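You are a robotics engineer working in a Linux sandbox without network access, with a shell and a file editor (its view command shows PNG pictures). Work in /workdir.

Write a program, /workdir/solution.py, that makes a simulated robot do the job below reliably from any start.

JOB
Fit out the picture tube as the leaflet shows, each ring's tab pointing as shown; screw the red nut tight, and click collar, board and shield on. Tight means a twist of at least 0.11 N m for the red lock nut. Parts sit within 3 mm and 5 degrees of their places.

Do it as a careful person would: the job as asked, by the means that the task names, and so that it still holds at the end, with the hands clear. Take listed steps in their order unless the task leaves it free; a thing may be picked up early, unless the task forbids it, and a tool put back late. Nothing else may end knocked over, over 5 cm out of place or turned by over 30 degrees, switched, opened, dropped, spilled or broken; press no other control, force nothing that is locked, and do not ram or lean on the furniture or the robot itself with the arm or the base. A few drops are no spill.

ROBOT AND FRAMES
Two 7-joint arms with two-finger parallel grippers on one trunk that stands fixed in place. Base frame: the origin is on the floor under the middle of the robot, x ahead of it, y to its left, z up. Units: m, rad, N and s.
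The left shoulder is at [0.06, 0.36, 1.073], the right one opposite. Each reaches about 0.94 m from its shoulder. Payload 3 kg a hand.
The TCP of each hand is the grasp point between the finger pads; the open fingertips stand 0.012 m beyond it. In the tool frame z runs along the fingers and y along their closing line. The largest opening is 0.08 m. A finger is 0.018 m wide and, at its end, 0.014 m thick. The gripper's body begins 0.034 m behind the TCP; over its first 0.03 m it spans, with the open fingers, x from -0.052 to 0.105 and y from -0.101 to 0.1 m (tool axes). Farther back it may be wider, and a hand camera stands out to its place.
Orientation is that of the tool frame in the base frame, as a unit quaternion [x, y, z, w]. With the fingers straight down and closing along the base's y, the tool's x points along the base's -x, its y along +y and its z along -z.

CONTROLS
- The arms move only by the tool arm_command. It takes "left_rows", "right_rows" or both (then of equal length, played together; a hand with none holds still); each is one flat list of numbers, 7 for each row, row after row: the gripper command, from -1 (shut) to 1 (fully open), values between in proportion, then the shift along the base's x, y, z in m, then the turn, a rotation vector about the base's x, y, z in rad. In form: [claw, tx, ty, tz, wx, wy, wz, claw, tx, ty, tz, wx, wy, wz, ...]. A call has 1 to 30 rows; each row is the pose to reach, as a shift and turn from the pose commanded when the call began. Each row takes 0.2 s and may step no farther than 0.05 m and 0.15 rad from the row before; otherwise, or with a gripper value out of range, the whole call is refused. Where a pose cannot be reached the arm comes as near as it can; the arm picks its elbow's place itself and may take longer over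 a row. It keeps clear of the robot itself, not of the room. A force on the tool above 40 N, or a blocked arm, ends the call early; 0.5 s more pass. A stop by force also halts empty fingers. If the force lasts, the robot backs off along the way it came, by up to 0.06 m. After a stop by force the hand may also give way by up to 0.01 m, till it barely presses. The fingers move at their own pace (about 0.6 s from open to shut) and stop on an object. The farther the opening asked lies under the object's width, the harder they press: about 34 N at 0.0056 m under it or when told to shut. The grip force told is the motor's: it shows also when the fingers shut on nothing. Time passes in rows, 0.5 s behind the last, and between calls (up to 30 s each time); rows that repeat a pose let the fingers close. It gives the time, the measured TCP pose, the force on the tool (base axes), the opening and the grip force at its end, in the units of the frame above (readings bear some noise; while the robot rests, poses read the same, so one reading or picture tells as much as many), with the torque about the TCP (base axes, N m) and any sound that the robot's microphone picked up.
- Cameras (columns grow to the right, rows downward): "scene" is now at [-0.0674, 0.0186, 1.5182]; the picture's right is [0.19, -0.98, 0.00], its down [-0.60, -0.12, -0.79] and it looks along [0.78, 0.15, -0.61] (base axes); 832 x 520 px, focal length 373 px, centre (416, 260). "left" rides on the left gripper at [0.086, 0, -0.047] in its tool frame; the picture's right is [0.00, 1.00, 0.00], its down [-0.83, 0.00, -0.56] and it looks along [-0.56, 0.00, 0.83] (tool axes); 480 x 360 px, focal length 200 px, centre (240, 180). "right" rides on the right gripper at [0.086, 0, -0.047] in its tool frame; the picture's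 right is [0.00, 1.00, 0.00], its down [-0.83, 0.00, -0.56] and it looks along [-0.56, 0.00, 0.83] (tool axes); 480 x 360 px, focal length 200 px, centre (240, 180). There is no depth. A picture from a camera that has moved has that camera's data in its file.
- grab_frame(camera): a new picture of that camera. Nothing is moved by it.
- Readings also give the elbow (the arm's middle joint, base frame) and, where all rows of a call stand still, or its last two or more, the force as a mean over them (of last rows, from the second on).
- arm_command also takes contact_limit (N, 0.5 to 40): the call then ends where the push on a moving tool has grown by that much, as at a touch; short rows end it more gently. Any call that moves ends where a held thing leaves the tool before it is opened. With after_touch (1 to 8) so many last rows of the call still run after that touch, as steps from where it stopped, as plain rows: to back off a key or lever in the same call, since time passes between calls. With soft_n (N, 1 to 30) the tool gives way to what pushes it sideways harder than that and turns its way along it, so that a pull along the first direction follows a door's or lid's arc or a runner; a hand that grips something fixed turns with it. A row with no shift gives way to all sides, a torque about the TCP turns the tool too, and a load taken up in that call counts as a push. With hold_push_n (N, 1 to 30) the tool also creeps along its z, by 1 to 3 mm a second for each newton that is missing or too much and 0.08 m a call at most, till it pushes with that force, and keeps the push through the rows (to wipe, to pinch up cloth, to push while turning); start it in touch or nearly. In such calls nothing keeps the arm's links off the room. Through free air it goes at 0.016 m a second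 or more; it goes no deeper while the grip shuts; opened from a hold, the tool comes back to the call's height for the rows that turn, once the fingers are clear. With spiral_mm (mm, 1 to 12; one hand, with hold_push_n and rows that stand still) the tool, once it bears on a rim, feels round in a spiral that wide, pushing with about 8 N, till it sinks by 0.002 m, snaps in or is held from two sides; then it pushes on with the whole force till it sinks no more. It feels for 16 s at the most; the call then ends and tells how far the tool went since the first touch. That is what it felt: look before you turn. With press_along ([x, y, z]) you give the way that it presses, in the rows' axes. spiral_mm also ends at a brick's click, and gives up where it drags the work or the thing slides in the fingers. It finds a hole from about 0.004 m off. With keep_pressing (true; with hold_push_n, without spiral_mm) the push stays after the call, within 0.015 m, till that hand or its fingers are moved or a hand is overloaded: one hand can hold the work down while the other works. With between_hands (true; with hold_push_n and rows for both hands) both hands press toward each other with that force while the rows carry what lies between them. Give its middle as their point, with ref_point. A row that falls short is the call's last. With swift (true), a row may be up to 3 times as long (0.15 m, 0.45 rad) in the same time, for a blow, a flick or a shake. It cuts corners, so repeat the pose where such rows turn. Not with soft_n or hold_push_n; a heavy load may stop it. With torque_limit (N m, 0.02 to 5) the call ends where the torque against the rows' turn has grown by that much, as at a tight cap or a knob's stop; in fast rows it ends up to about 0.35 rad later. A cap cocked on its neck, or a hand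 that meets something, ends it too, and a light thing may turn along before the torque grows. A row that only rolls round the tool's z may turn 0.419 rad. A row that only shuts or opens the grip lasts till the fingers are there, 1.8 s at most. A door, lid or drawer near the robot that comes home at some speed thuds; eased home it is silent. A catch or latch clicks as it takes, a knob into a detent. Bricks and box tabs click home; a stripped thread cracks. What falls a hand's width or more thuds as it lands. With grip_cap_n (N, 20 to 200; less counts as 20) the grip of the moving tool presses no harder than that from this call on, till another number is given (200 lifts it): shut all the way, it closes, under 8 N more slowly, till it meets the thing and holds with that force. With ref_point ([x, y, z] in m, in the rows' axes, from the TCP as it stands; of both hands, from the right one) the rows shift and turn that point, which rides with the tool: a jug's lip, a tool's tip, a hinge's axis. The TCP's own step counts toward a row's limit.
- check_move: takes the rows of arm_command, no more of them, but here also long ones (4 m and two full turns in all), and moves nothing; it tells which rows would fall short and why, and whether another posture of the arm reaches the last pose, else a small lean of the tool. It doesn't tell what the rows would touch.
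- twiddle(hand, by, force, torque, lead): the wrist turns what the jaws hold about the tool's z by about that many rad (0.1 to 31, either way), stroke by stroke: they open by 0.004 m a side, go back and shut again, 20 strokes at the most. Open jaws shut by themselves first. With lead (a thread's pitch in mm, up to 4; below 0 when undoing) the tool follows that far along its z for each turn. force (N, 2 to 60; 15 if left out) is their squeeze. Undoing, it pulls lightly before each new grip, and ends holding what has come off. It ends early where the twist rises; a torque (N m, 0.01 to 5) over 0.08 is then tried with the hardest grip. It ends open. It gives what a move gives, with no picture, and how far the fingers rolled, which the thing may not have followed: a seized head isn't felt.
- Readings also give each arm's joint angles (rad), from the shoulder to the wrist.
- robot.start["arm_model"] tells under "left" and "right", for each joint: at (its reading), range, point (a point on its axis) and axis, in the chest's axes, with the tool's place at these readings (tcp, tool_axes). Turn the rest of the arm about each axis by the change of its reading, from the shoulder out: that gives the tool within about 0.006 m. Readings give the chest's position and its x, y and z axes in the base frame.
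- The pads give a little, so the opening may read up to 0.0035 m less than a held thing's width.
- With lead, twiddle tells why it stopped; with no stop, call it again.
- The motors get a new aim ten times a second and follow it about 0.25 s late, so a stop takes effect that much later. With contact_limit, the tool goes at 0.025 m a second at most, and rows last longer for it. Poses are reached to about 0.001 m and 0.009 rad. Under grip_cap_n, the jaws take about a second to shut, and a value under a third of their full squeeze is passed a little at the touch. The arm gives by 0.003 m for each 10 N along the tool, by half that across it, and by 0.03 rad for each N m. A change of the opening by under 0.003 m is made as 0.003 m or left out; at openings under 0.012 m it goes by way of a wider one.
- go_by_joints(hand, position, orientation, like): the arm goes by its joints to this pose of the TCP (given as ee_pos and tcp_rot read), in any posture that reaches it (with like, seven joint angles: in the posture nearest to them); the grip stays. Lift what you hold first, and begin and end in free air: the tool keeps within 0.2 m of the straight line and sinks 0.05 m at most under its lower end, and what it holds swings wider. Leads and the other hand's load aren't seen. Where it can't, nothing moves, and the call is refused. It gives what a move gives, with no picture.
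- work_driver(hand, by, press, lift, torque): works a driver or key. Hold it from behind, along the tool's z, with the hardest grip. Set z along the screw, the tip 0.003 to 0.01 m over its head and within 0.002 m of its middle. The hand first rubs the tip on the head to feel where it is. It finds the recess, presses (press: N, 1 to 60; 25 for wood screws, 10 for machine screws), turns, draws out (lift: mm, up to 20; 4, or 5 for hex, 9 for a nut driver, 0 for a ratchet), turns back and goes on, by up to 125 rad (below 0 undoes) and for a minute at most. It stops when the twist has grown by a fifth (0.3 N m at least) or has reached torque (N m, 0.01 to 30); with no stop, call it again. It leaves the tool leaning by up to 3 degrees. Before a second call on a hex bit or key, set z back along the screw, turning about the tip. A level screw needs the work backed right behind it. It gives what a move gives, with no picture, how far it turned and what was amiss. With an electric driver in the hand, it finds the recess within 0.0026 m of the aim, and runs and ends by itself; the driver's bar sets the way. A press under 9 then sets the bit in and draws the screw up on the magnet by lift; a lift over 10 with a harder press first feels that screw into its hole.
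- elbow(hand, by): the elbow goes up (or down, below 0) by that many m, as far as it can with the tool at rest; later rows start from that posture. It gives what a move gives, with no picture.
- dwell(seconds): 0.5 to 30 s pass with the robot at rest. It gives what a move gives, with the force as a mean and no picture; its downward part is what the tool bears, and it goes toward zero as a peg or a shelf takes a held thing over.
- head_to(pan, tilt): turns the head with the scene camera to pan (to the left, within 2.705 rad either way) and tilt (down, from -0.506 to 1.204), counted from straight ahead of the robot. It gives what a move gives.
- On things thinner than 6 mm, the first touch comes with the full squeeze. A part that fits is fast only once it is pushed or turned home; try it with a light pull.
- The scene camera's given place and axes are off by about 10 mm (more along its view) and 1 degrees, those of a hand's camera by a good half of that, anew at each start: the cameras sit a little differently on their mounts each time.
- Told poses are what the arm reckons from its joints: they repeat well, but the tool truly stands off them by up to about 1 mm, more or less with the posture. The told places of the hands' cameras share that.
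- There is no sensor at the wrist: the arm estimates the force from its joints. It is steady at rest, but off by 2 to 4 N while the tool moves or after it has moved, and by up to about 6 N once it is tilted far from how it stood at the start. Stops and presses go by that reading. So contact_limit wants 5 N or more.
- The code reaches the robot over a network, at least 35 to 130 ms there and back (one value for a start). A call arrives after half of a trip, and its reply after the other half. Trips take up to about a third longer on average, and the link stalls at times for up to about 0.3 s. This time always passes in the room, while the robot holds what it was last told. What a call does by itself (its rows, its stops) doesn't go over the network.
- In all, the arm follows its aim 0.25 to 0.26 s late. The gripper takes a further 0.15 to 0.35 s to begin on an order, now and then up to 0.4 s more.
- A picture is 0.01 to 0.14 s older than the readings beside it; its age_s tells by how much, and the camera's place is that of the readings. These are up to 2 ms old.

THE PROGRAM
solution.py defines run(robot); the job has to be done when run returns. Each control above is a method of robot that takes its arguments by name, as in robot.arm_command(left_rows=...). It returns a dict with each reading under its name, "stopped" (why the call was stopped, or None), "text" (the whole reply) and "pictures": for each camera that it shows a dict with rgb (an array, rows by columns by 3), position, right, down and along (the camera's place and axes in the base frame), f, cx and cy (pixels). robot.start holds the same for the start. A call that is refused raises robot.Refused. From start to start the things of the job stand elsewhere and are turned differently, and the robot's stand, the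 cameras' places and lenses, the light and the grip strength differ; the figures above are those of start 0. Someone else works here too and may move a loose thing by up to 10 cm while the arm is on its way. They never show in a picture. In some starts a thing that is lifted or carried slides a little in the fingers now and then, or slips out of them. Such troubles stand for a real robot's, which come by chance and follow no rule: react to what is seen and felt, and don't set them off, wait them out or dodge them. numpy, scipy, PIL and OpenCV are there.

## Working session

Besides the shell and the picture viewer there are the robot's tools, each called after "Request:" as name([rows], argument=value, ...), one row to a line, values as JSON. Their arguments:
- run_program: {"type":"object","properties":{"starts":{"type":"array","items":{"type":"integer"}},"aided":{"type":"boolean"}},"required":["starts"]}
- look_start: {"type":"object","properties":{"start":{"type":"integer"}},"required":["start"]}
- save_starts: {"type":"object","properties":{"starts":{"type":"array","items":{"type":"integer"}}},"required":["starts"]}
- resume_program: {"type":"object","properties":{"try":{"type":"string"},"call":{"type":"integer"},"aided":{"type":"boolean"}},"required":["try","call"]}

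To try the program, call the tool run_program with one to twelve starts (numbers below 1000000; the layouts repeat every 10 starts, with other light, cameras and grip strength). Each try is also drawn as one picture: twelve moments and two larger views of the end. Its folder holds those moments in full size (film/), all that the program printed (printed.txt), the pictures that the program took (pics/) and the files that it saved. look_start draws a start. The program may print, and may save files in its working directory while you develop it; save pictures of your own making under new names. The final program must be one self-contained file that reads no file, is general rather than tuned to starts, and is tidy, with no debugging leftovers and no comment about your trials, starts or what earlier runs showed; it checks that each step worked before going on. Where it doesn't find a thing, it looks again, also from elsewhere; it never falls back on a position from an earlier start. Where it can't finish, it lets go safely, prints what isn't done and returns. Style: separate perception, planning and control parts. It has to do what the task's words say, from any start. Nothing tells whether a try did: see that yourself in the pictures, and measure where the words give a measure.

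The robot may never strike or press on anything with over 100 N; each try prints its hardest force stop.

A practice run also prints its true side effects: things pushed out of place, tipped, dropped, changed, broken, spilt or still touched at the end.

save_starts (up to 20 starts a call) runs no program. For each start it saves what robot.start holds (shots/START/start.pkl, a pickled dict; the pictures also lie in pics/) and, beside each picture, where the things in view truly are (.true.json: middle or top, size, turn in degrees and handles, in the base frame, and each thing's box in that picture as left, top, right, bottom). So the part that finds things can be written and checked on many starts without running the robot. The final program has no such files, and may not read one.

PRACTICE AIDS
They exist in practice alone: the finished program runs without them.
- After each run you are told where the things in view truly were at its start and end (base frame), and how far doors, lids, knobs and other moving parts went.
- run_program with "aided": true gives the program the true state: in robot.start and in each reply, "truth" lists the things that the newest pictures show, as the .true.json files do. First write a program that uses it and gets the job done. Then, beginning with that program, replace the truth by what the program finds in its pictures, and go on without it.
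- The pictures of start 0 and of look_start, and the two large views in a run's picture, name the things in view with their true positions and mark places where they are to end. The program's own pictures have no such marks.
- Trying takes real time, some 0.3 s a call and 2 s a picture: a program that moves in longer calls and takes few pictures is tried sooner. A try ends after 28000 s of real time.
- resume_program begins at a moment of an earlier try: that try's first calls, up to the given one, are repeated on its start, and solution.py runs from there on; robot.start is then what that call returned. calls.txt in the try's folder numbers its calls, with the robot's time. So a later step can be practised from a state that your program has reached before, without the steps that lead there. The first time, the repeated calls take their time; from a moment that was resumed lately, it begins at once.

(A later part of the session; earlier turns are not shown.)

Request:
run_program(starts=[20,22,23,24,25,26,27,29], aided=true)

```text
start 20: the program ran to its end; ended at 91 s after 41 calls; force stops 0; side effects: none; picture: runs/022_start20/film.png
truly, at the start (base frame, m): picture tube middle [0.695, 0.164, 0.968], turned -76.0 degrees; blue degaussing coil middle [0.703, 0.435, 0.865], turned 9.0 degrees; deflection yoke middle [0.669, 0.47, 0.903], turned -132.0 degrees; purple magnet ring middle [0.685, -0.018, 0.878], turned -90.0 degrees; white spacer middle [0.76, -0.018, 0.878], turned -90.0 degrees; green magnet ring middle [0.684, -0.085, 0.878], turned -90.0 degrees; white spacer middle [0.76, -0.085, 0.878], turned -90.0 degrees; yellow magnet ring middle [0.684, -0.151, 0.878], turned -90.0 degrees; white spacer middle [0.759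, -0.152, 0.878], turned -90.0 degrees; red lock nut middle [0.759, -0.219, 0.88], turned 0.0 degrees; steel neck collar middle [0.691, -0.218, 0.88], turned 0.0 degrees; brown neck board middle [0.962, 0.206, 0.871], turned 37.0 degrees; tin shield middle [0.72, -0.285, 0.867], turned 156.0 degrees; small spray bottle trigger middle [0.72, 0.619, 1.04], turned to -0.0 degrees (shut 0.0, open 20.0); ring board middle [0.705, -0.118, 0.869], turned -90.0 degrees; yoke rest middle [0.91, 0.335, 0.87], turned -90.0 degrees
truly, at the end (base frame, m): picture tube middle [0.695, 0.164, 0.968], turned -76.0 degrees; blue degaussing coil middle [0.703, 0.435, 0.865], turned 9.0 degrees; deflection yoke middle [0.669, 0.47, 0.903], turned -132.0 degrees; purple magnet ring middle [0.685, -0.018, 0.878], turned -90.0 degrees; white spacer middle [0.76, -0.018, 0.878], turned -90.0 degrees; green magnet ring middle [0.684, -0.085, 0.878], turned -90.0 degrees; white spacer middle [0.76, -0.085, 0.878], turned -90.0 degrees; yellow magnet ring middle [0.684, -0.151, 0.878], turned -90.0 degrees; white spacer middle [0.759, -0.152, 0.878], turned -90.0 degrees; red lock nut middle [0.759, -0.219, 0.88], turned 0.0 degrees; steel neck collar middle [0.691, -0.218, 0.88], turned 0.0 degrees; brown neck board middle [0.962, 0.206, 0.871], turned 37.0 degrees; tin shield middle [0.72, -0.285, 0.867], turned 156.0 degrees
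truly, parts that move: small spray bottle trigger turns from 0 (shut) to 20 (open) degrees: -0 at the start, -0 to -0 on the way, -0 at the end
67 attempt: the coil is out of reach
70 attempt: the coil is out of reach
73 attempt: the coil is out of reach
76 attempt: the coil is out of reach
79 attempt: the coil is out of reach
81 attempt: the coil is out of reach
83 attempt: the coil is out of reach
85 attempt: the coil is out of reach
Stopped: the coil is out of reach. Not fitted: coil, yoke, purple ring, spacer, green ring, spacer, yellow ring, spacer, nut, collar, board, shield.
cpu 34 views 17 loose ['coil', 'yoke', 'purple ring', 'spacer', 'green ring', 'spacer', 'yellow ring', 'spacer', 'nut', 'collar', 'board', 'shield']

start 22: the program ran to its end; ended at 854 s after 457 calls; force stops 1, the hardest at 40 N; side effects: none; picture: runs/022_start22/film.png
truly, at the start (base frame, m): picture tube middle [0.729, 0.155, 0.968], turned -86.0 degrees; blue degaussing coil middle [0.71, 0.397, 0.865], turned -22.0 degrees; deflection yoke middle [0.636, 0.464, 0.905], turned -71.0 degrees; purple magnet ring middle [0.707, -0.04, 0.878], turned -100.0 degrees; white spacer middle [0.782, -0.052, 0.878], turned -100.0 degrees; green magnet ring middle [0.696, -0.105, 0.878], turned -100.0 degrees; white spacer middle [0.77, -0.118, 0.878], turned -100.0 degrees; yellow magnet ring middle [0.685, -0.171, 0.878], turned -100.0 degrees; white spacer middle [0.759, -0.184, 0.878], turned -100.0 degrees; red lock nut middle [0.748, -0.25, 0.88], turned -10.0 degrees; steel neck collar middle [0.681, -0.238, 0.88], turned -10.0 degrees; brown neck board middle [0.893, 0.208, 0.871], turned -165.0 degrees; tin shield middle [0.595, 0.114, 0.867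], turned 161.0 degrees; ring board middle [0.711, -0.142, 0.869], turned -100.0 degrees
truly, at the end (base frame, m): picture tube middle [0.729, 0.155, 0.968], turned -86.0 degrees; blue degaussing coil middle [0.732, 0.155, 0.887], turned 95.0 degrees; deflection yoke middle [0.728, 0.155, 0.999], turned -85.0 degrees; purple magnet ring middle [0.728, 0.163, 1.006], turned -175.0 degrees; green magnet ring middle [0.721, 0.154, 1.015], turned -86.0 degrees; yellow magnet ring middle [0.729, 0.147, 1.023], turned 4.0 degrees; red lock nut middle [0.729, 0.155, 1.034], turned -23.0 degrees; steel neck collar middle [0.729, 0.155, 1.045], turned -7.0 degrees; brown neck board middle [0.896, 0.207, 0.871], turned -165.0 degrees; tin shield middle [0.595, 0.114, 0.867], turned 161.0 degrees
truly, parts that move: small spray bottle trigger turns from 0 (shut) to 20 (open) degrees: -0 at the start, -0 to -0 on the way, -0 at the end; right door of the cupboard turns from 0 (shut) to 110 (open) degrees: 0 at the start, 0 to 0 on the way, 0 at the end
148 attempt: the coil is not in its place
172 attempt: the coil is not in its place
220 drag: arm_command was refused: rows must be a list of 7 to 210 entries
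232 drag: arm_command was refused: rows must be a list of 7 to 210 entries
294 drag: arm_command was refused: rows must be a list of 7 to 210 entries
307 drag: arm_command was refused: rows must be a list of 7 to 210 entries
749 drag: arm_command was refused: rows must be a list of 7 to 210 entries
762 drag: arm_command was refused: rows must be a list of 7 to 210 entries
775 drag: arm_command was refused: rows must be a list of 7 to 210 entries
789 drag: arm_command was refused: rows must be a list of 7 to 210 entries
804 drag: arm_command was refused: rows must be a list of 7 to 210 entries
818 drag: arm_command was refused: rows must be a list of 7 to 210 entries
833 drag: arm_command was refused: rows must be a list of 7 to 210 entries
848 drag: arm_command was refused: rows must be a list of 7 to 210 entries
Stopped: arm_command was refused: rows must be a list of 7 to 210 entries. Not fitted: board, shield.
cpu 122 views 114 loose ['board', 'shield']

start 23: the program ran to its end; ended at 925 s after 532 calls; force stops 0; side effects: none; picture: runs/022_start23/film.png
truly, at the start (base frame, m): picture tube middle [0.705, 0.044, 0.968], turned -85.0 degrees; blue degaussing coil middle [0.786, 0.298, 0.865], turned 91.0 degrees; deflection yoke middle [0.94, 0.112, 0.902], turned 136.0 degrees; purple magnet ring middle [0.725, -0.12, 0.878], turned -90.0 degrees; white spacer middle [0.8, -0.12, 0.878], turned -90.0 degrees; green magnet ring middle [0.725, -0.187, 0.878], turned -90.0 degrees; white spacer middle [0.8, -0.187, 0.878], turned -90.0 degrees; yellow magnet ring middle [0.725, -0.253, 0.878], turned -90.0 degrees; white spacer middle [0.8, -0.253, 0.878], turned -90.0 degrees; red lock nut middle [0.8, -0.32, 0.88], turned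 0.0 degrees; steel neck collar middle [0.732, -0.32, 0.88], turned 0.0 degrees; brown neck board middle [0.946, 0.4, 0.875], turned 87.0 degrees; tin shield middle [0.739, -0.389, 0.867], turned 86.0 degrees
truly, at the end (base frame, m): picture tube middle [0.705, 0.044, 0.968], turned -85.0 degrees; blue degaussing coil middle [0.707, 0.045, 0.887], turned 94.0 degrees; deflection yoke middle [0.704, 0.044, 0.999], turned -85.0 degrees; purple magnet ring middle [0.704, 0.051, 1.006], turned -174.0 degrees; white spacer middle [0.704, 0.044, 1.027], turned -82.0 degrees; green magnet ring middle [0.697, 0.043, 1.015], turned -86.0 degrees; white spacer middle [0.704, 0.044, 1.019], turned -86.0 degrees; yellow magnet ring middle [0.704, 0.036, 1.023], turned 5.0 degrees; red lock nut middle [0.704, 0.044, 1.034], turned -28.0 degrees; steel neck collar middle [0.705, 0.044, 1.045], turned 4.0 degrees; brown neck board middle [0.705, 0.044, 1.076], turned -85.0 degrees; tin shield middle [0.711, 0.045, 1.087], turned 94.0 degrees
truly, parts that move: small spray bottle trigger turns from 0 (shut) to 20 (open) degrees: -0 at the start, -0 to -0 on the way, -0 at the end
105 attempt: the coil is not in its place
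130 attempt: the coil is not in its place
164 drag: arm_command was refused: rows must be a list of 7 to 210 entries
176 drag: arm_command was refused: rows must be a list of 7 to 210 entries
288 drag: arm_command was refused: rows must be a list of 7 to 210 entries
300 drag: arm_command was refused: rows must be a list of 7 to 210 entries
468 attempt: the yellow ring is not in its place
702 drag: arm_command was refused: rows must be a list of 7 to 210 entries
713 drag: arm_command was refused: rows must be a list of 7 to 210 entries
724 drag: arm_command was refused: rows must be a list of 7 to 210 entries
734 drag: arm_command was refused: rows must be a list of 7 to 210 entries
745 drag: arm_command was refused: rows must be a list of 7 to 210 entries
756 drag: arm_command was refused: rows must be a list of 7 to 210 entries
766 drag: arm_command was refused: rows must be a list of 7 to 210 entries
cpu 118 views 128 loose []

start 24: the program ran to its end; ended at 89 s after 41 calls; force stops 0; side effects: none; picture: runs/022_start24/film.png
truly, at the start (base frame, m): picture tube middle [0.671, 0.167, 0.968], turned 105.0 degrees; blue degaussing coil middle [0.698, 0.436, 0.865], turned 12.0 degrees; deflection yoke middle [0.634, 0.42, 0.903], turned 89.0 degrees; purple magnet ring middle [0.685, -0.033, 0.878], turned -85.0 degrees; white spacer middle [0.76, -0.026, 0.878], turned -85.0 degrees; green magnet ring middle [0.691, -0.099, 0.878], turned -85.0 degrees; white spacer middle [0.766, -0.092, 0.878], turned -85.0 degrees; yellow magnet ring middle [0.697, -0.165, 0.878], turned -85.0 degrees; white spacer middle [0.772, -0.158, 0.878], turned -85.0 degrees; red lock nut middle [0.778, -0.225, 0.88], turned 5.0 degrees; steel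 neck collar middle [0.711, -0.231, 0.88], turned 5.0 degrees; brown neck board middle [0.931, 0.191, 0.871], turned 169.0 degrees; tin shield middle [0.621, -0.053, 0.875], turned 171.0 degrees; ring board middle [0.714, -0.13, 0.869], turned -85.0 degrees; leaflet middle [0.936, -0.075, 0.993], turned -90.0 degrees
truly, at the end (base frame, m): picture tube middle [0.671, 0.167, 0.968], turned 105.0 degrees; blue degaussing coil middle [0.698, 0.436, 0.865], turned 12.0 degrees; deflection yoke middle [0.634, 0.42, 0.903], turned 89.0 degrees; purple magnet ring middle [0.685, -0.033, 0.878], turned -85.0 degrees; white spacer middle [0.76, -0.026, 0.878], turned -85.0 degrees; green magnet ring middle [0.691, -0.099, 0.878], turned -85.0 degrees; white spacer middle [0.766, -0.092, 0.878], turned -85.0 degrees; yellow magnet ring middle [0.697, -0.165, 0.878], turned -85.0 degrees; white spacer middle [0.772, -0.158, 0.878], turned -85.0 degrees; red lock nut middle [0.778, -0.225, 0.88], turned 5.0 degrees; steel neck collar middle [0.711, -0.231, 0.88], turned 5.0 degrees; brown neck board middle [0.931, 0.191, 0.871], turned 169.0 degrees; tin shield middle [0.621, -0.053, 0.875], turned 171.0 degrees
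truly, parts that move: small spray bottle trigger turns from 0 (shut) to 20 (open) degrees: -0 at the start, -0 to -0 on the way, -0 at the end
62 attempt: the coil is out of reach
66 attempt: the coil is out of reach
69 attempt: the coil is out of reach
72 attempt: the coil is out of reach
75 attempt: the coil is out of reach
78 attempt: the coil is out of reach
81 attempt: the coil is out of reach
83 attempt: the coil is out of reach
Stopped: the coil is out of reach. Not fitted: coil, yoke, purple ring, spacer, green ring, spacer, yellow ring, spacer, nut, collar, board, shield.
cpu 34 views 17 loose ['coil', 'yoke', 'purple ring', 'spacer', 'green ring', 'spacer', 'yellow ring', 'spacer', 'nut', 'collar', 'board', 'shield']

start 25: the program ran to its end; ended at 658 s after 355 calls; force stops 0; side effects: none; picture: runs/022_start25/film.png
truly, at the start (base frame, m): picture tube middle [0.694, 0.132, 0.968], turned -6.0 degrees; blue degaussing coil middle [0.688, 0.391, 0.865], turned 174.0 degrees; deflection yoke middle [0.67, 0.398, 0.898], turned -23.0 degrees; purple magnet ring middle [0.692, -0.038, 0.878], turned -88.0 degrees; white spacer middle [0.767, -0.036, 0.878], turned -88.0 degrees; green magnet ring middle [0.694, -0.105, 0.878], turned -88.0 degrees; white spacer middle [0.769, -0.103, 0.878], turned -88.0 degrees; yellow magnet ring middle [0.696, -0.172, 0.878], turned -88.0 degrees; white spacer middle [0.771, -0.169, 0.878], turned -88.0 degrees; red lock nut middle [0.774, -0.236, 0.88], turned 2.0 degrees; steel neck collar middle [0.706, -0.238, 0.88], turned 2.0 degrees; brown neck board middle [0.853, 0.464, 0.871], turned 1.0 degrees; tin shield middle [0.621, -0.217, 0.874], turned 171.0 degrees; ring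 board middle [0.715, -0.138, 0.869], turned -88.0 degrees; small spray bottle trigger middle [0.72, 0.619, 1.04], turned to -0.0 degrees (shut 0.0, open 20.0); yoke rest middle [0.91, 0.335, 0.87], turned -90.0 degrees
truly, at the end (base frame, m): picture tube middle [0.694, 0.132, 0.968], turned -6.0 degrees; blue degaussing coil middle [0.695, 0.133, 0.887], turned 174.0 degrees; deflection yoke middle [0.694, 0.132, 0.999], turned -5.0 degrees; purple magnet ring middle [0.687, 0.133, 1.006], turned -95.0 degrees; white spacer middle [0.694, 0.132, 1.027], turned -104.0 degrees; green magnet ring middle [0.693, 0.125, 1.015], turned -7.0 degrees; yellow magnet ring middle [0.701, 0.132, 1.023], turned 84.0 degrees; red lock nut middle [0.694, 0.133, 1.034], turned -22.0 degrees; steel neck collar middle [0.694, 0.132, 1.045], turned 65.0 degrees; brown neck board middle [0.694, 0.132, 1.076], turned -6.0 degrees; tin shield middle [0.695, 0.138, 1.087], turned 174.0 degrees
truly, parts that move: small spray bottle trigger turns from 0 (shut) to 20 (open) degrees: -0 at the start, -0 to -0 on the way, -0 at the end; right door of the cupboard turns from 0 (shut) to 110 (open) degrees: 0 at the start, 0 to 0 on the way, 0 at the end
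554 take: the fingers met something on the way to the board
cpu 71 views 91 loose []

start 26: the program ran to its end; ended at 89 s after 41 calls; force stops 0; side effects: none; picture: runs/022_start26/film.png
truly, at the start (base frame, m): picture tube middle [0.652, 0.15, 0.968], turned -85.0 degrees; blue degaussing coil middle [0.667, 0.397, 0.865], turned -177.0 degrees; deflection yoke middle [0.65, 0.467, 0.905], turned -4.0 degrees; purple magnet ring middle [0.648, -0.038, 0.878], turned -88.0 degrees; white spacer middle [0.723, -0.035, 0.878], turned -88.0 degrees; green magnet ring middle [0.65, -0.104, 0.878], turned -88.0 degrees; white spacer middle [0.725, -0.102, 0.878], turned -88.0 degrees; yellow magnet ring middle [0.652, -0.171, 0.878], turned -88.0 degrees; white spacer middle [0.728, -0.168, 0.878], turned -88.0 degrees; red lock nut middle [0.73, -0.235, 0.88], turned 2.0 degrees; steel neck collar middle [0.662, -0.237, 0.88], turned 2.0 degrees; brown neck board middle [0.856, 0.479, 0.879], turned -51.0 degrees; tin shield middle [0.568, -0.141, 0.872], turned 14.0 degrees; ring board middle [0.671, -0.137, 0.869], turned -88.0 degrees
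truly, at the end (base frame, m): picture tube middle [0.652, 0.15, 0.968], turned -85.0 degrees; blue degaussing coil middle [0.667, 0.397, 0.865], turned -177.0 degrees; deflection yoke middle [0.65, 0.467, 0.905], turned -4.0 degrees; purple magnet ring middle [0.648, -0.038, 0.878], turned -88.0 degrees; white spacer middle [0.723, -0.035, 0.878], turned -88.0 degrees; green magnet ring middle [0.65, -0.104, 0.878], turned -88.0 degrees; white spacer middle [0.725, -0.102, 0.878], turned -88.0 degrees; yellow magnet ring middle [0.652, -0.171, 0.878], turned -88.0 degrees; white spacer middle [0.728, -0.168, 0.878], turned -88.0 degrees; red lock nut middle [0.73, -0.235, 0.88], turned 2.0 degrees; steel neck collar middle [0.662, -0.237, 0.88], turned 2.0 degrees; brown neck board middle [0.856, 0.479, 0.879], turned -51.0 degrees; tin shield middle [0.568, -0.141, 0.872], turned 14.0 degrees; small spray bottle trigger middle [0.67, 0.619, 1.04], turned to -0.0 degrees (shut 0.0, open 20.0)
truly, parts that move: small spray bottle trigger turns from 0 (shut) to 20 (open) degrees: -0 at the start, -0 to -0 on the way, -0 at the end
64 attempt: the coil is out of reach
67 attempt: the coil is out of reach
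70 attempt: the coil is out of reach
73 attempt: the coil is out of reach
76 attempt: the coil is out of reach
79 attempt: the coil is out of reach
81 attempt: the coil is out of reach
83 attempt: the coil is out of reach
Stopped: the coil is out of reach. Not fitted: coil, yoke, purple ring, spacer, green ring, spacer, yellow ring, spacer, nut, collar, board, shield.
cpu 33 views 17 loose ['coil', 'yoke', 'purple ring', 'spacer', 'green ring', 'spacer', 'yellow ring', 'spacer', 'nut', 'collar', 'board', 'shield']

start 27: the program ran to its end; ended at 690 s after 377 calls; force stops 0; side effects: none; picture: runs/022_start27/film.png
truly, at the start (base frame, m): picture tube middle [0.616, -0.299, 0.968], turned -141.0 degrees; blue degaussing coil middle [0.769, -0.063, 0.865], turned 47.0 degrees; deflection yoke middle [0.827, -0.222, 0.898], turned 126.0 degrees; purple magnet ring middle [0.482, -0.426, 0.878], turned -133.0 degrees; white spacer middle [0.537, -0.478, 0.878], turned -133.0 degrees; green magnet ring middle [0.436, -0.475, 0.878], turned -133.0 degrees; white spacer middle [0.491, -0.527, 0.878], turned -133.0 degrees; yellow magnet ring middle [0.39, -0.524, 0.878], turned -133.0 degrees; white spacer middle [0.446, -0.575, 0.878], turned -133.0 degrees; red lock nut middle [0.4, -0.624, 0.88], turned -43.0 degrees; steel neck collar middle [0.35, -0.578, 0.88], turned -43.0 degrees; brown neck board middle [0.836, -0.457, 0.871], turned 2.0 degrees; tin shield middle [0.335, -0.493, 0.875], turned 73.0 degrees; ring board middle [0.428, -0.513, 0.869], turned -133.0 degrees; leaflet middle [0.609, -0.645, 0.993], turned -133.0 degrees
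truly, at the end (base frame, m): picture tube middle [0.616, -0.299, 0.968], turned -141.0 degrees; blue degaussing coil middle [0.616, -0.299, 0.887], turned 39.0 degrees; deflection yoke middle [0.615, -0.298, 0.999], turned -140.0 degrees; purple magnet ring middle [0.622, -0.294, 1.006], turned 130.0 degrees; white spacer middle [0.616, -0.299, 1.027], turned -145.0 degrees; green magnet ring middle [0.61, -0.293, 1.015], turned -141.0 degrees; yellow magnet ring middle [0.61, -0.304, 1.023], turned -51.0 degrees; red lock nut middle [0.616, -0.299, 1.034], turned -62.0 degrees; steel neck collar middle [0.616, -0.299, 1.045], turned -49.0 degrees; brown neck board middle [0.616, -0.299, 1.076], turned -141.0 degrees; tin shield middle [0.62, -0.303, 1.087], turned 38.0 degrees; ring board middle [0.429, -0.513, 0.869], turned -133.0 degrees; leaflet middle [0.609, -0.645, 0.993], turned -133.0 degrees
truly, parts that move: small spray bottle trigger turns from 0 (shut) to 20 (open) degrees: -0 at the start, -0 to -0 on the way, -0 at the end; right door of the cupboard turns from 0 (shut) to 110 (open) degrees: 0 at the start, 0 to 0 on the way, 0 at the end
126 go: the board slipped out of the fingers
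cpu 74 views 92 loose []

start 29: the program ran to its end; ended at 704 s after 379 calls; force stops 0; side effects: none; picture: runs/022_start29/film.png
truly, at the start (base frame, m): picture tube middle [0.723, 0.166, 0.968], turned -92.0 degrees; blue degaussing coil middle [0.669, 0.41, 0.865], turned -88.0 degrees; deflection yoke middle [0.933, 0.203, 0.898], turned 167.0 degrees; purple magnet ring middle [0.667, -0.026, 0.878], turned -90.0 degrees; white spacer middle [0.743, -0.026, 0.878], turned -90.0 degrees; green magnet ring middle [0.667, -0.093, 0.878], turned -90.0 degrees; white spacer middle [0.743, -0.093, 0.878], turned -90.0 degrees; yellow magnet ring middle [0.667, -0.16, 0.878], turned -90.0 degrees; white spacer middle [0.743, -0.16, 0.878], turned -90.0 degrees; red lock nut middle [0.743, -0.226, 0.88], turned 0.0 degrees; steel neck collar middle [0.675, -0.226, 0.88], turned 0.0 degrees; brown neck board middle [0.805, 0.503, 0.871], turned 93.0 degrees; tin shield middle [0.579, 0.053, 0.867], turned -27.0 degrees; ring board middle [0.688, -0.126, 0.869], turned -90.0 degrees; leaflet middle [0.936, -0.075, 0.993], turned -90.0 degrees
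truly, at the end (base frame, m): picture tube middle [0.723, 0.166, 0.968], turned -92.0 degrees; blue degaussing coil middle [0.724, 0.165, 0.887], turned -92.0 degrees; deflection yoke middle [0.722, 0.165, 0.999], turned -92.0 degrees; purple magnet ring middle [0.723, 0.173, 1.006], turned 178.0 degrees; white spacer middle [0.722, 0.166, 1.027], turned -92.0 degrees; green magnet ring middle [0.715, 0.166, 1.015], turned -91.0 degrees; yellow magnet ring middle [0.721, 0.158, 1.023], turned -3.0 degrees; red lock nut middle [0.722, 0.165, 1.034], turned -38.0 degrees; steel neck collar middle [0.723, 0.166, 1.045], turned 1.0 degrees; brown neck board middle [0.723, 0.166, 1.076], turned -93.0 degrees; tin shield middle [0.729, 0.166, 1.087], turned -92.0 degrees
truly, parts that move: small spray bottle trigger turns from 0 (shut) to 20 (open) degrees: -0 at the start, -0 to -0 on the way, -0 at the end; right door of the cupboard turns from 0 (shut) to 110 (open) degrees: 0 at the start, 0 to 0 on the way, 0 at the end
106 attempt: the coil is not in its place
129 attempt: the coil is not in its place
396 attempt: the nut is out of reach
cpu 76 views 93 loose []
```

```bash
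cd /workdir && ls && wc -l src/*.py
```

```text
ba.py
base.py
base2.py
build.sh
cal.pkl
cal004.pkl
colours.pkl
dbg.py
ed.py
errs.py
exp.py
kin.py
lg.py
lib.py
mk.sh
mkres.py
off.py
pics
runs
shots
solution.py
src
start0
t.py
t_cal.py
t_far.py
t_fing.py
t_full.py
t_plan.py
t_survey.py
t_tab.py
t_top.py
t_tube.py
t_why.py
tabsets.pkl
tools.py
v
    29 src/00_head.py
   292 src/10_geometry.py
    74 src/20_parts.py
   259 src/30_camera.py
   206 src/32_fit.py
   296 src/34_search.py
    65 src/40_scene.py
    92 src/42_tracking.py
    85 src/50_kinematics.py
   130 src/52_grasps.py
   348 src/54_planner.py
   150 src/60_control.py
   457 src/70_job.py
  2483 total
```

```bash
cd /workdir && cat src/70_job.py
```

```text
# ======================================================================================
# The job
# ======================================================================================

# Rounds of first views: the hand's turn outward, its lean, and how far ahead it goes.
FIRST_GLANCES = (((35, 25, 0.0), (-35, 0, 0.03)), ((0, 15, 0.06), (40, 0, 0.04)), ((-25, 25, 0.0), (15, 30, 0.04)))
# Where the cameras look in a survey: a point of the table (before its back edge, left of its
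# middle), the turn of the view from the arm's direction, and its pitch from straight down.
STATIONS = {"right": ((0.36, -0.46, -40, 9), (0.26, -0.40, 10, 34), (0.40, -0.30, 40, 5), (0.29, -0.18, -10, 24)),
            "left": ((0.22, -0.02, 10, 24), (0.38, 0.02, -40, 5), (0.20, 0.21, -10, 34), (0.37, 0.26, 45, 9))}
NUT_TORQUE = 0.22  # N m: twice what counts as tight, too little to drag the rings round


class Job:
    """Fits the parts one by one, and looks before and after each step."""

    def __init__(self, robot):
        self.link = Link(robot)
        self.arms = [Arm(self.link, hand) for hand in HANDS]
        self.calibration = Calibration()
        self.scene = self.planner = None

    # Getting about and looking

    def look(self, arm):
        view = arm.view()
        self.calibration.correct(view)
        return view

    def go(self, arm, tool):
        """Takes an arm to a tool pose, with the other one out of the way."""
        for other in self.arms:
            if other is not arm:
                self.park(other)
        arm.travel(self.planner.way(arm, tool))
        arm.raise_elbow()

    def park(self, arm):
        if not arm.parked:
            arm.travel(self.planner.way(arm, self.planner.rest_pose(arm)))
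            arm.parked = True

    def look_at(self, arm, point, distance, turn, pitch):
        """A view of a point, in a list that is empty if the arm cannot get one."""
        tool = self.planner.viewpoint(arm, point, distance, arm.chain.bearing(point) + turn * DEG, pitch * DEG)
        if tool is None:
            return []
        try:
            self.go(arm, tool)
        except Failed:
            return []
        return [self.look(arm)]

    def nearest_arm(self, point):
        return min(self.arms, key=lambda arm: norm(point - arm.chain.shoulder))

    def tour(self, turn=0):
        """Views of the whole table."""
        table, views = self.scene.table, []
        for arm in self.arms[::-1]:
            for before, left, bearing, pitch in STATIONS[arm.hand]:
                point = apply(table.frame, np.array([table.half[0] - before, left, 0]))
                views += self.look_at(arm, point, 0.39, bearing + turn, pitch)
        return views

    def get_bearings(self):
        """Turns the hands where they are till the cameras have shown the table; returns it."""
        calibration, starts = self.calibration, [arm.aim[:3, 3] + 0.015 * UP for arm in self.arms]
        for arm in self.arms:
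            calibration.add(arm.view(self.link.robot.start["pictures"][arm.hand]))
        for glances in FIRST_GLANCES:
            for arm, start, side in zip(self.arms, starts, (1, -1)):
                for turn, lean, ahead in glances:
                    arm.move(tool_pose(start + (ahead, 0, 0), side * turn * DEG, (0, lean * DEG)))
                    calibration.add(arm.view())
            table = calibration.solve() and find_table(calibration.views, calibration.points)
            if table:
                return table
        raise Failed("the table does not show in the pictures")

    def survey(self):
        """Finds how the cameras sit, the table, and all that is on it."""
        calibration = self.calibration
        self.scene = Scene(self.get_bearings())
        self.planner = Planner(self.scene, self.arms)
        for turn in (0, 25, -25):
            for view in self.tour(turn):
                calibration.add(view)
            calibration.solve()
            self.scene.table = find_table(calibration.views, calibration.points) or self.scene.table
            find_things(self.scene, self.scene.things, calibration.views, self.scene.table)
            if not any(thing.lost for thing in self.scene.things):
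                break
        if self.scene.tube.lost:
            raise Failed("the tube was not found")
        bodies = self.scene.others()
        leaflet = find_leaflet(calibration.views, calibration.points, self.scene.table, bodies)
        self.scene.fixtures = [leaflet] if leaflet else []
        self.scene.clutter = Clutter(calibration.views, self.scene.table, bodies + self.scene.fixtures)

    def find(self, thing):
        """Looks for a lost thing: on the tube and round its last place first, then all over the table."""
        scene = self.scene
        if thing.frame is not None:
            place = thing.frame[:3, 3]
            if thing.seat is not None and norm((place - scene.tube.frame[:3, 3])[:2]) < 0.05:
                self.inspect(self.nearest_arm(place), thing)
            if thing.lost:
                area = scene.table.around(place, 0.16)
                views = [view for turn, pitch in ((-35, 15), (35, 25))
                         for view in self.look_at(self.nearest_arm(place), area.frame[:3, 3], 0.3, turn, pitch)]
                review(scene, views, area)
        for turn in (0, 30, -30):
            if thing.lost:
                review(scene, self.tour(turn), scene.table)
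        if thing.lost:
            raise Missing(f"the {thing.kind.name} was not found")

    def gauge_tube(self):
        """Measures the tube closely from three sides."""
        top = apply(self.scene.tube.frame, 0.17 * UP)
        for _ in range(2):
            if self.scene.tube.lost:
                self.find(self.scene.tube)
            views = [view for turn in (60, 0, -60) for view in self.look_at(self.nearest_arm(top), top, 0.19, turn, 34)]
            track_tube(self.scene, views, 3 * MM)
            if not self.scene.tube.lost:
                self.scene.table.frame[2, 3] = self.scene.tube.frame[2, 3]
                return
        raise Failed("the tube does not show where it stood")

    # Taking and setting down

    def hover(self, arm, part, target, opening):
        """Goes to just over the tool pose `target`, and measures the part from two sides on the way."""
        arm.opening, views = opening, []
        for tool in self.planner.glances(arm, part, target, opening):
            self.go(arm, tool)
            views.append(self.look(arm))
        confirm(self.scene, part, views)

    def approach(self, part, plan_for):
        """Hovers over a part till the pictures bear out the plan that `plan_for` makes; returns that plan."""
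        plan, target = None, None
        for _ in range(6):
            if part.lost:
                self.find(part)
            if plan is None or not self.planner.still_good(part, plan):
                plan = plan_for(part)
            if plan is None:
                return None
            wanted = plan.start(self.planner.resting(part))
            if target is not None and close(wanted, target, 12 * MM, 20 * DEG) and not plan.arm.parked:
                return plan
            target = wanted
            self.hover(plan.arm, part, target, plan.opening)
            if part.lost:
                plan = target = None
        raise Failed(f"the {part.kind.name} does not show clearly enough to be taken")

    def take(self, part, plan):
        """Grips a part from the hover over it, and lifts it."""
        arm, grasp, scene = plan.arm, plan.grasp, self.scene
        frame = self.planner.resting(part)
        target = plan.start(frame)
        tips = apply(target, fingertips(arm.opening))
        room = (tips[:, 2] - scene.floor(tips)).min()
        arm.move(raised(target, 0.025))
        arm.settle(arm.aim)
        by_touch = room < 2.5 * MM
        touched = self.sink(arm, target[2, 3] - (room + 4 * MM) * by_touch)
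        if touched and arm.tool[2, 3] > target[2, 3] + 2.5 * MM:
            part.misses.append(grasp)
            raise Failed(f"the fingers met something on the way to the {part.kind.name}")
        if touched and by_touch:
            frame = raised(frame, arm.tool[2, 3] + room - target[2, 3])
            arm.move(raised(arm.aim, max(room, 0.5 * MM)))
        arm.set_fingers(0)
        if not -5 * MM < arm.gap - grasp.width < 2.5 * MM:
            part.misses.append(grasp)
            arm.set_fingers(grasp.opening)
            raise Failed(f"the fingers did not close on the {part.kind.name}")
        arm.load, arm.taken_at, part.views = part, arm.aim, []
        arm.grip = squared(inverse(arm.tool) @ frame, grasp, part.kind)
        arm.move(raised(arm.aim, 0.012), 0.006)
        arm.move(raised(arm.aim, 0.035), 0.02)
        self.check_grip(arm, self.look(arm))

    def sink(self, arm, level):
        """Lowers the tool gently to a level; returns whether something stopped it."""
        return arm.feel((level - arm.aim[2, 3]) * UP)

    def check_grip(self, arm, view):
        grip = held_pose(self.scene, arm.load, arm.grip, view)
        if grip is not None:
            arm.grip = grip
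        arm.load.frame = arm.tool @ arm.grip

    def let_go(self, arm):
        """Opens the fingers a little and lifts the hand off the part."""
        part = arm.load
        part.frame = arm.tool @ arm.grip
        arm.set_fingers(min(arm.gap + 12 * MM, 80 * MM))
        self.back_off(arm)

    def back_off(self, arm):
        arm.move(raised(arm.aim, 0.045), 0.015)

    def set_down(self, arm, goal):
        """Puts the held part down at a free spot."""
        part = arm.load
        self.go(arm, raised(goal, 0.03) @ inverse(arm.grip))
        self.check_grip(arm, self.look(arm))
        arm.move(raised(goal, 0.018) @ inverse(arm.grip))
        arm.feel(-0.028 * UP)
        arm.move(raised(arm.aim, 0.3 * MM))
        self.let_go(arm)
        part.frame = placed_at(part.frame, np.r_[part.frame[:2, 3], goal[2, 3]])

    def drag(self, part, plan):
        """Slides a part under the shut fingertips, from the hover over it."""
        arm, start = plan.arm, plan.start(self.planner.resting(part))
        arm.move(raised(start, 0.02))
        arm.set_fingers(0)
        if self.sink(arm, start[2, 3] - 8 * MM) and arm.tool[2, 3] < start[2, 3] + 6 * MM:
            site = apply(arm.aim @ inverse(plan.press), np.zeros(3))
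            shares = np.linspace(0, 1, max(int(norm(plan.shift) / (5 * MM)), 8) + 1)
            arm.press(8, [plan.tool(site, share) for share in (0, 0, *shares, 1, 1)])
            part.frame = shifted(part.frame, plan.shift)
        part.lost, part.views = True, []
        self.back_off(arm)

    def carry_off(self, part, plan):
        if isinstance(plan, Drag):
            self.drag(part, plan)
        else:
            self.take(part, plan)
            self.set_down(plan.arm, plan.goal)

    def clear(self, part):
        """Takes away what lies on a part."""
        for _ in range(4):
            for other in self.scene.burdens(part)[:1]:
                plan = self.approach(other, lambda other: self.planner.shifting(other, part))
                if plan:
                    self.carry_off(other, plan)

    def bring_near(self, part):
        """Shifts a part till an arm can take it straight to its seat."""
        for _ in range(6):
            if part.lost:
                self.find(part)
            plan = None if self.planner.fitting(part) else self.approach(part, self.planner.next_move)
            if plan is None or plan.fits:
                return
            self.carry_off(part, plan)

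    # Fitting

    def line_up(self, arm, turn):
        """Holds the part over its seat, turned by the pose `turn`; returns the tool pose at which to let go."""
        part, planner = arm.load, self.planner
        goal = self.scene.seat_of(part) @ turn
        height = planner.hover_height(part.kind, goal)
        self.go(arm, raised(goal, height) @ inverse(planner.carried(part, arm.grip)))
        view = self.look(arm)
        self.check_grip(arm, view)
        track_tube(self.scene, [view], 1 * MM)
        if self.scene.tube.lost:
            raise Failed("the tube does not show where it stood")
        goal, tool = self.scene.seat_of(part) @ turn, inverse(planner.carried(part, arm.grip))
        release = planner.release_pose(part.kind, goal, tool)
        if not planner.feasible(arm, release):
            raise Failed(f"the {part.kind.name} sits badly in the fingers")
        arm.settle(raised(goal, height - 5 * MM) @ tool)
        return release

    def put_on(self, arm, release):
        """Lowers the held part over the neck and clicks it on if it is of that sort; returns whether it went on."""
        kind, level, clicks = arm.load.kind, release[2, 3], self.link.clicks

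        def over():
            return arm.tool[2, 3] - level

        def lower():
            """Sinks on after a touch for as long as the part goes deeper; returns whether it is stuck too high."""
            for _ in range(4):
                before = over()
                depth = 0 if kind in (SPACER, *RINGS) else 4 * MM
                if before < -depth or not self.sink(arm, level - depth) or over() < 3 * MM or over() > before - 2 * MM:
                    break
            return kind is not COIL and over() > LATEST_TOUCH.get(kind, 5 * MM)
        if lower():
            arm.press(15 if kind in CLICKING else 8, spiral_mm=4)
            if kind not in CLICKING:
                return not lower()
        if kind not in CLICKING:
            return True
        for _ in range(3):
            if self.link.clicks == clicks:
                arm.press(29)
            if self.link.clicks > clicks or over() > 5 * MM:
                break
            arm.regrip(1.5 * MM)
        return self.link.clicks > clicks

    def bring(self, part):
        """Takes a part from where it lies to its seat; returns the arm that did it."""
        self.clear(part)
        self.bring_near(part)
        plan = self.approach(part, self.planner.fitting)
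        if plan is None:
            raise Failed(f"the {part.kind.name} is out of reach")
        turn = upright((0, 0, 0), yaw_of(inverse(self.scene.seat_of(part)) @ plan.goal))
        self.take(part, plan)
        for _ in range(3):
            if self.put_on(plan.arm, self.line_up(plan.arm, turn)):
                self.let_go(plan.arm)
                return plan.arm
            self.back_off(plan.arm)
        raise Failed(f"the {part.kind.name} does not go on")

    def turn_tab(self, ring):
        """Sweeps the tab of a ring on the sleeve toward its place; returns the arm that did it."""
        seat = self.scene.seat_of(ring)
        off = wrap(yaw_of(ring.frame) - yaw_of(seat))
        arm, tool = self.planner.pinch(ring, seat @ upright((0, 0, 0), off - np.clip(off, -22 * DEG, 22 * DEG)))
        arm.opening = PINCH_OPENING
        self.go(arm, raised(tool, 0.05))
        arm.settle(raised(tool, 0.03))
        if not self.sink(arm, tool[2, 3]):
            arm.set_fingers(0)
            arm.set_fingers(20 * MM)
        self.back_off(arm)
        return arm

    def centre(self, coil):
        """Slides the coil to the middle of the tube's base; returns the arm that did it."""
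        plan = self.planner.centring(coil)
        plan.arm.opening = plan.opening
        self.go(plan.arm, raised(plan.start(coil.frame), 0.045))
        self.drag(coil, plan)
        return plan.arm

    def tighten(self, nut):
        """Screws the nut down the sleeve till it is tight; returns the arm that did it."""
        arm, tool = self.planner.wrench(nut)
        arm.opening = 52 * MM
        self.go(arm, raised(tool, 0.045))
        track_tube(self.scene, [self.look(arm)], 1 * MM)
        tool = placed_at(tool, np.r_[self.scene.tube.frame[:2, 3], tool[2, 3]])
        arm.settle(raised(tool, 0.035))
        if self.sink(arm, tool[2, 3]):
            raise Failed("the fingers did not get round the nut")
        if not any(arm.twist(14, NUT_TORQUE) for _ in range(3)):
            raise Failed("the nut does not get tight")
        self.back_off(arm)
        return arm

    def inspect(self, arm, part):
        """Looks where a part has ended up on the tube; returns whether that is its place.

        At first it has to be well within what is allowed; after some mending, just within will do.
        """
        scene, seat, views = self.scene, part.seat, [self.look(arm)]
        if part.kind.period == np.pi and abs(wrap(yaw_of(part.frame) - yaw_of(scene.seat_of(part)))) > np.pi / 2:
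            seat = seat @ upright((0, 0, 0), np.pi)
        limit = min(0.6 + 0.1 * part.inspections, 1.0)
        part.inspections += 1
        for turn in (-45, 45, None):
            goal = scene.tube.frame @ seat
            frame = fitted_pose(scene, part, goal, views)
            track_tube(scene, views, 1.5 * MM, [Body(part.kind, goal if frame is None else frame)])
            off = np.inf if frame is None or scene.tube.lost else misfit(part, frame, scene.tube.frame @ seat)
            if turn is None or off < 0.8 * limit:
                break
            views += self.look_at(arm, goal[:3, 3], 0.12 + 1.5 * part.kind.radius, turn, 40)
        part.lost = frame is None
        if frame is not None:
            part.frame, part.views = frame, views
        return off < limit

    def attempt(self, part):
        """One try to fit a part, or to mend how it sits."""
        if self.scene.tube.lost:
            self.gauge_tube()
        if part.lost:
            self.find(part)
        height = self.scene.height_on_neck(part)
        if part.kind is COIL and height < 5 * MM:
            arm = self.centre(part)
        elif part.kind in RINGS and height < 3 * MM:
            arm = self.turn_tab(part)
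        elif part.kind is NUT and height < 9 * MM:
            arm = self.tighten(part)
        else:
            arm = self.bring(part)
            if part.kind is NUT:
                arm = self.tighten(part)
        if part.kind not in CLICKING and not self.inspect(arm, part):
            raise Failed(f"the {part.kind.name} is not in its place")

    def recover(self):
        """Frees the hands after a step that failed."""
        for arm in self.arms:
            if not arm.parked:
                arm.follow(line(arm.aim, raised(arm.aim, 0.04), 0.01))
            if arm.load is not None:
                self.set_down(arm, self.planner.spot_for_load(arm))

    def persist(self, step, part, tries):
        """Tries a step till it works; returns the last trouble if it never does."""
        last = None
        for _ in range(tries):
            try:
                if last:
                    self.recover()
                return step(part)
            except Failed as trouble:
                last = trouble
                if isinstance(trouble, Missing):
                    break
        with contextlib.suppress(Failed):
            self.recover()
        return last

    def run(self):
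        self.survey()
        self.gauge_tube()
        board = next(part for part in self.scene.parts if part.kind is BOARD)
        for part in self.scene.parts:
            trouble = self.persist(self.attempt, part, 8)
            if trouble:
                raise trouble
            self.scene.mount(part)
            if part.kind in (COIL, YOKE):  # while the neck is bare, the hands get past it more easily
                self.persist(self.bring_near, board, 2)

    def withdraw(self):
        """Lets go of anything that is still held, once it is borne, and takes the hands away."""
        for arm in self.arms:
            with contextlib.suppress(Failed):
                if arm.load is not None:
                    arm.feel(-0.4 * UP)
                    self.let_go(arm)
                if self.planner:
                    self.park(arm)


def run(robot):
    job = Job(robot)
    try:
        job.run()
    except Failed as trouble:
        left = [part.kind for part in job.scene.loose] if job.scene else [kind for kind, _ in LEAFLET]
        print(f"Stopped: {trouble}. Not fitted: {', '.join(kind.name for kind in left)}.")
    job.withdraw()
```

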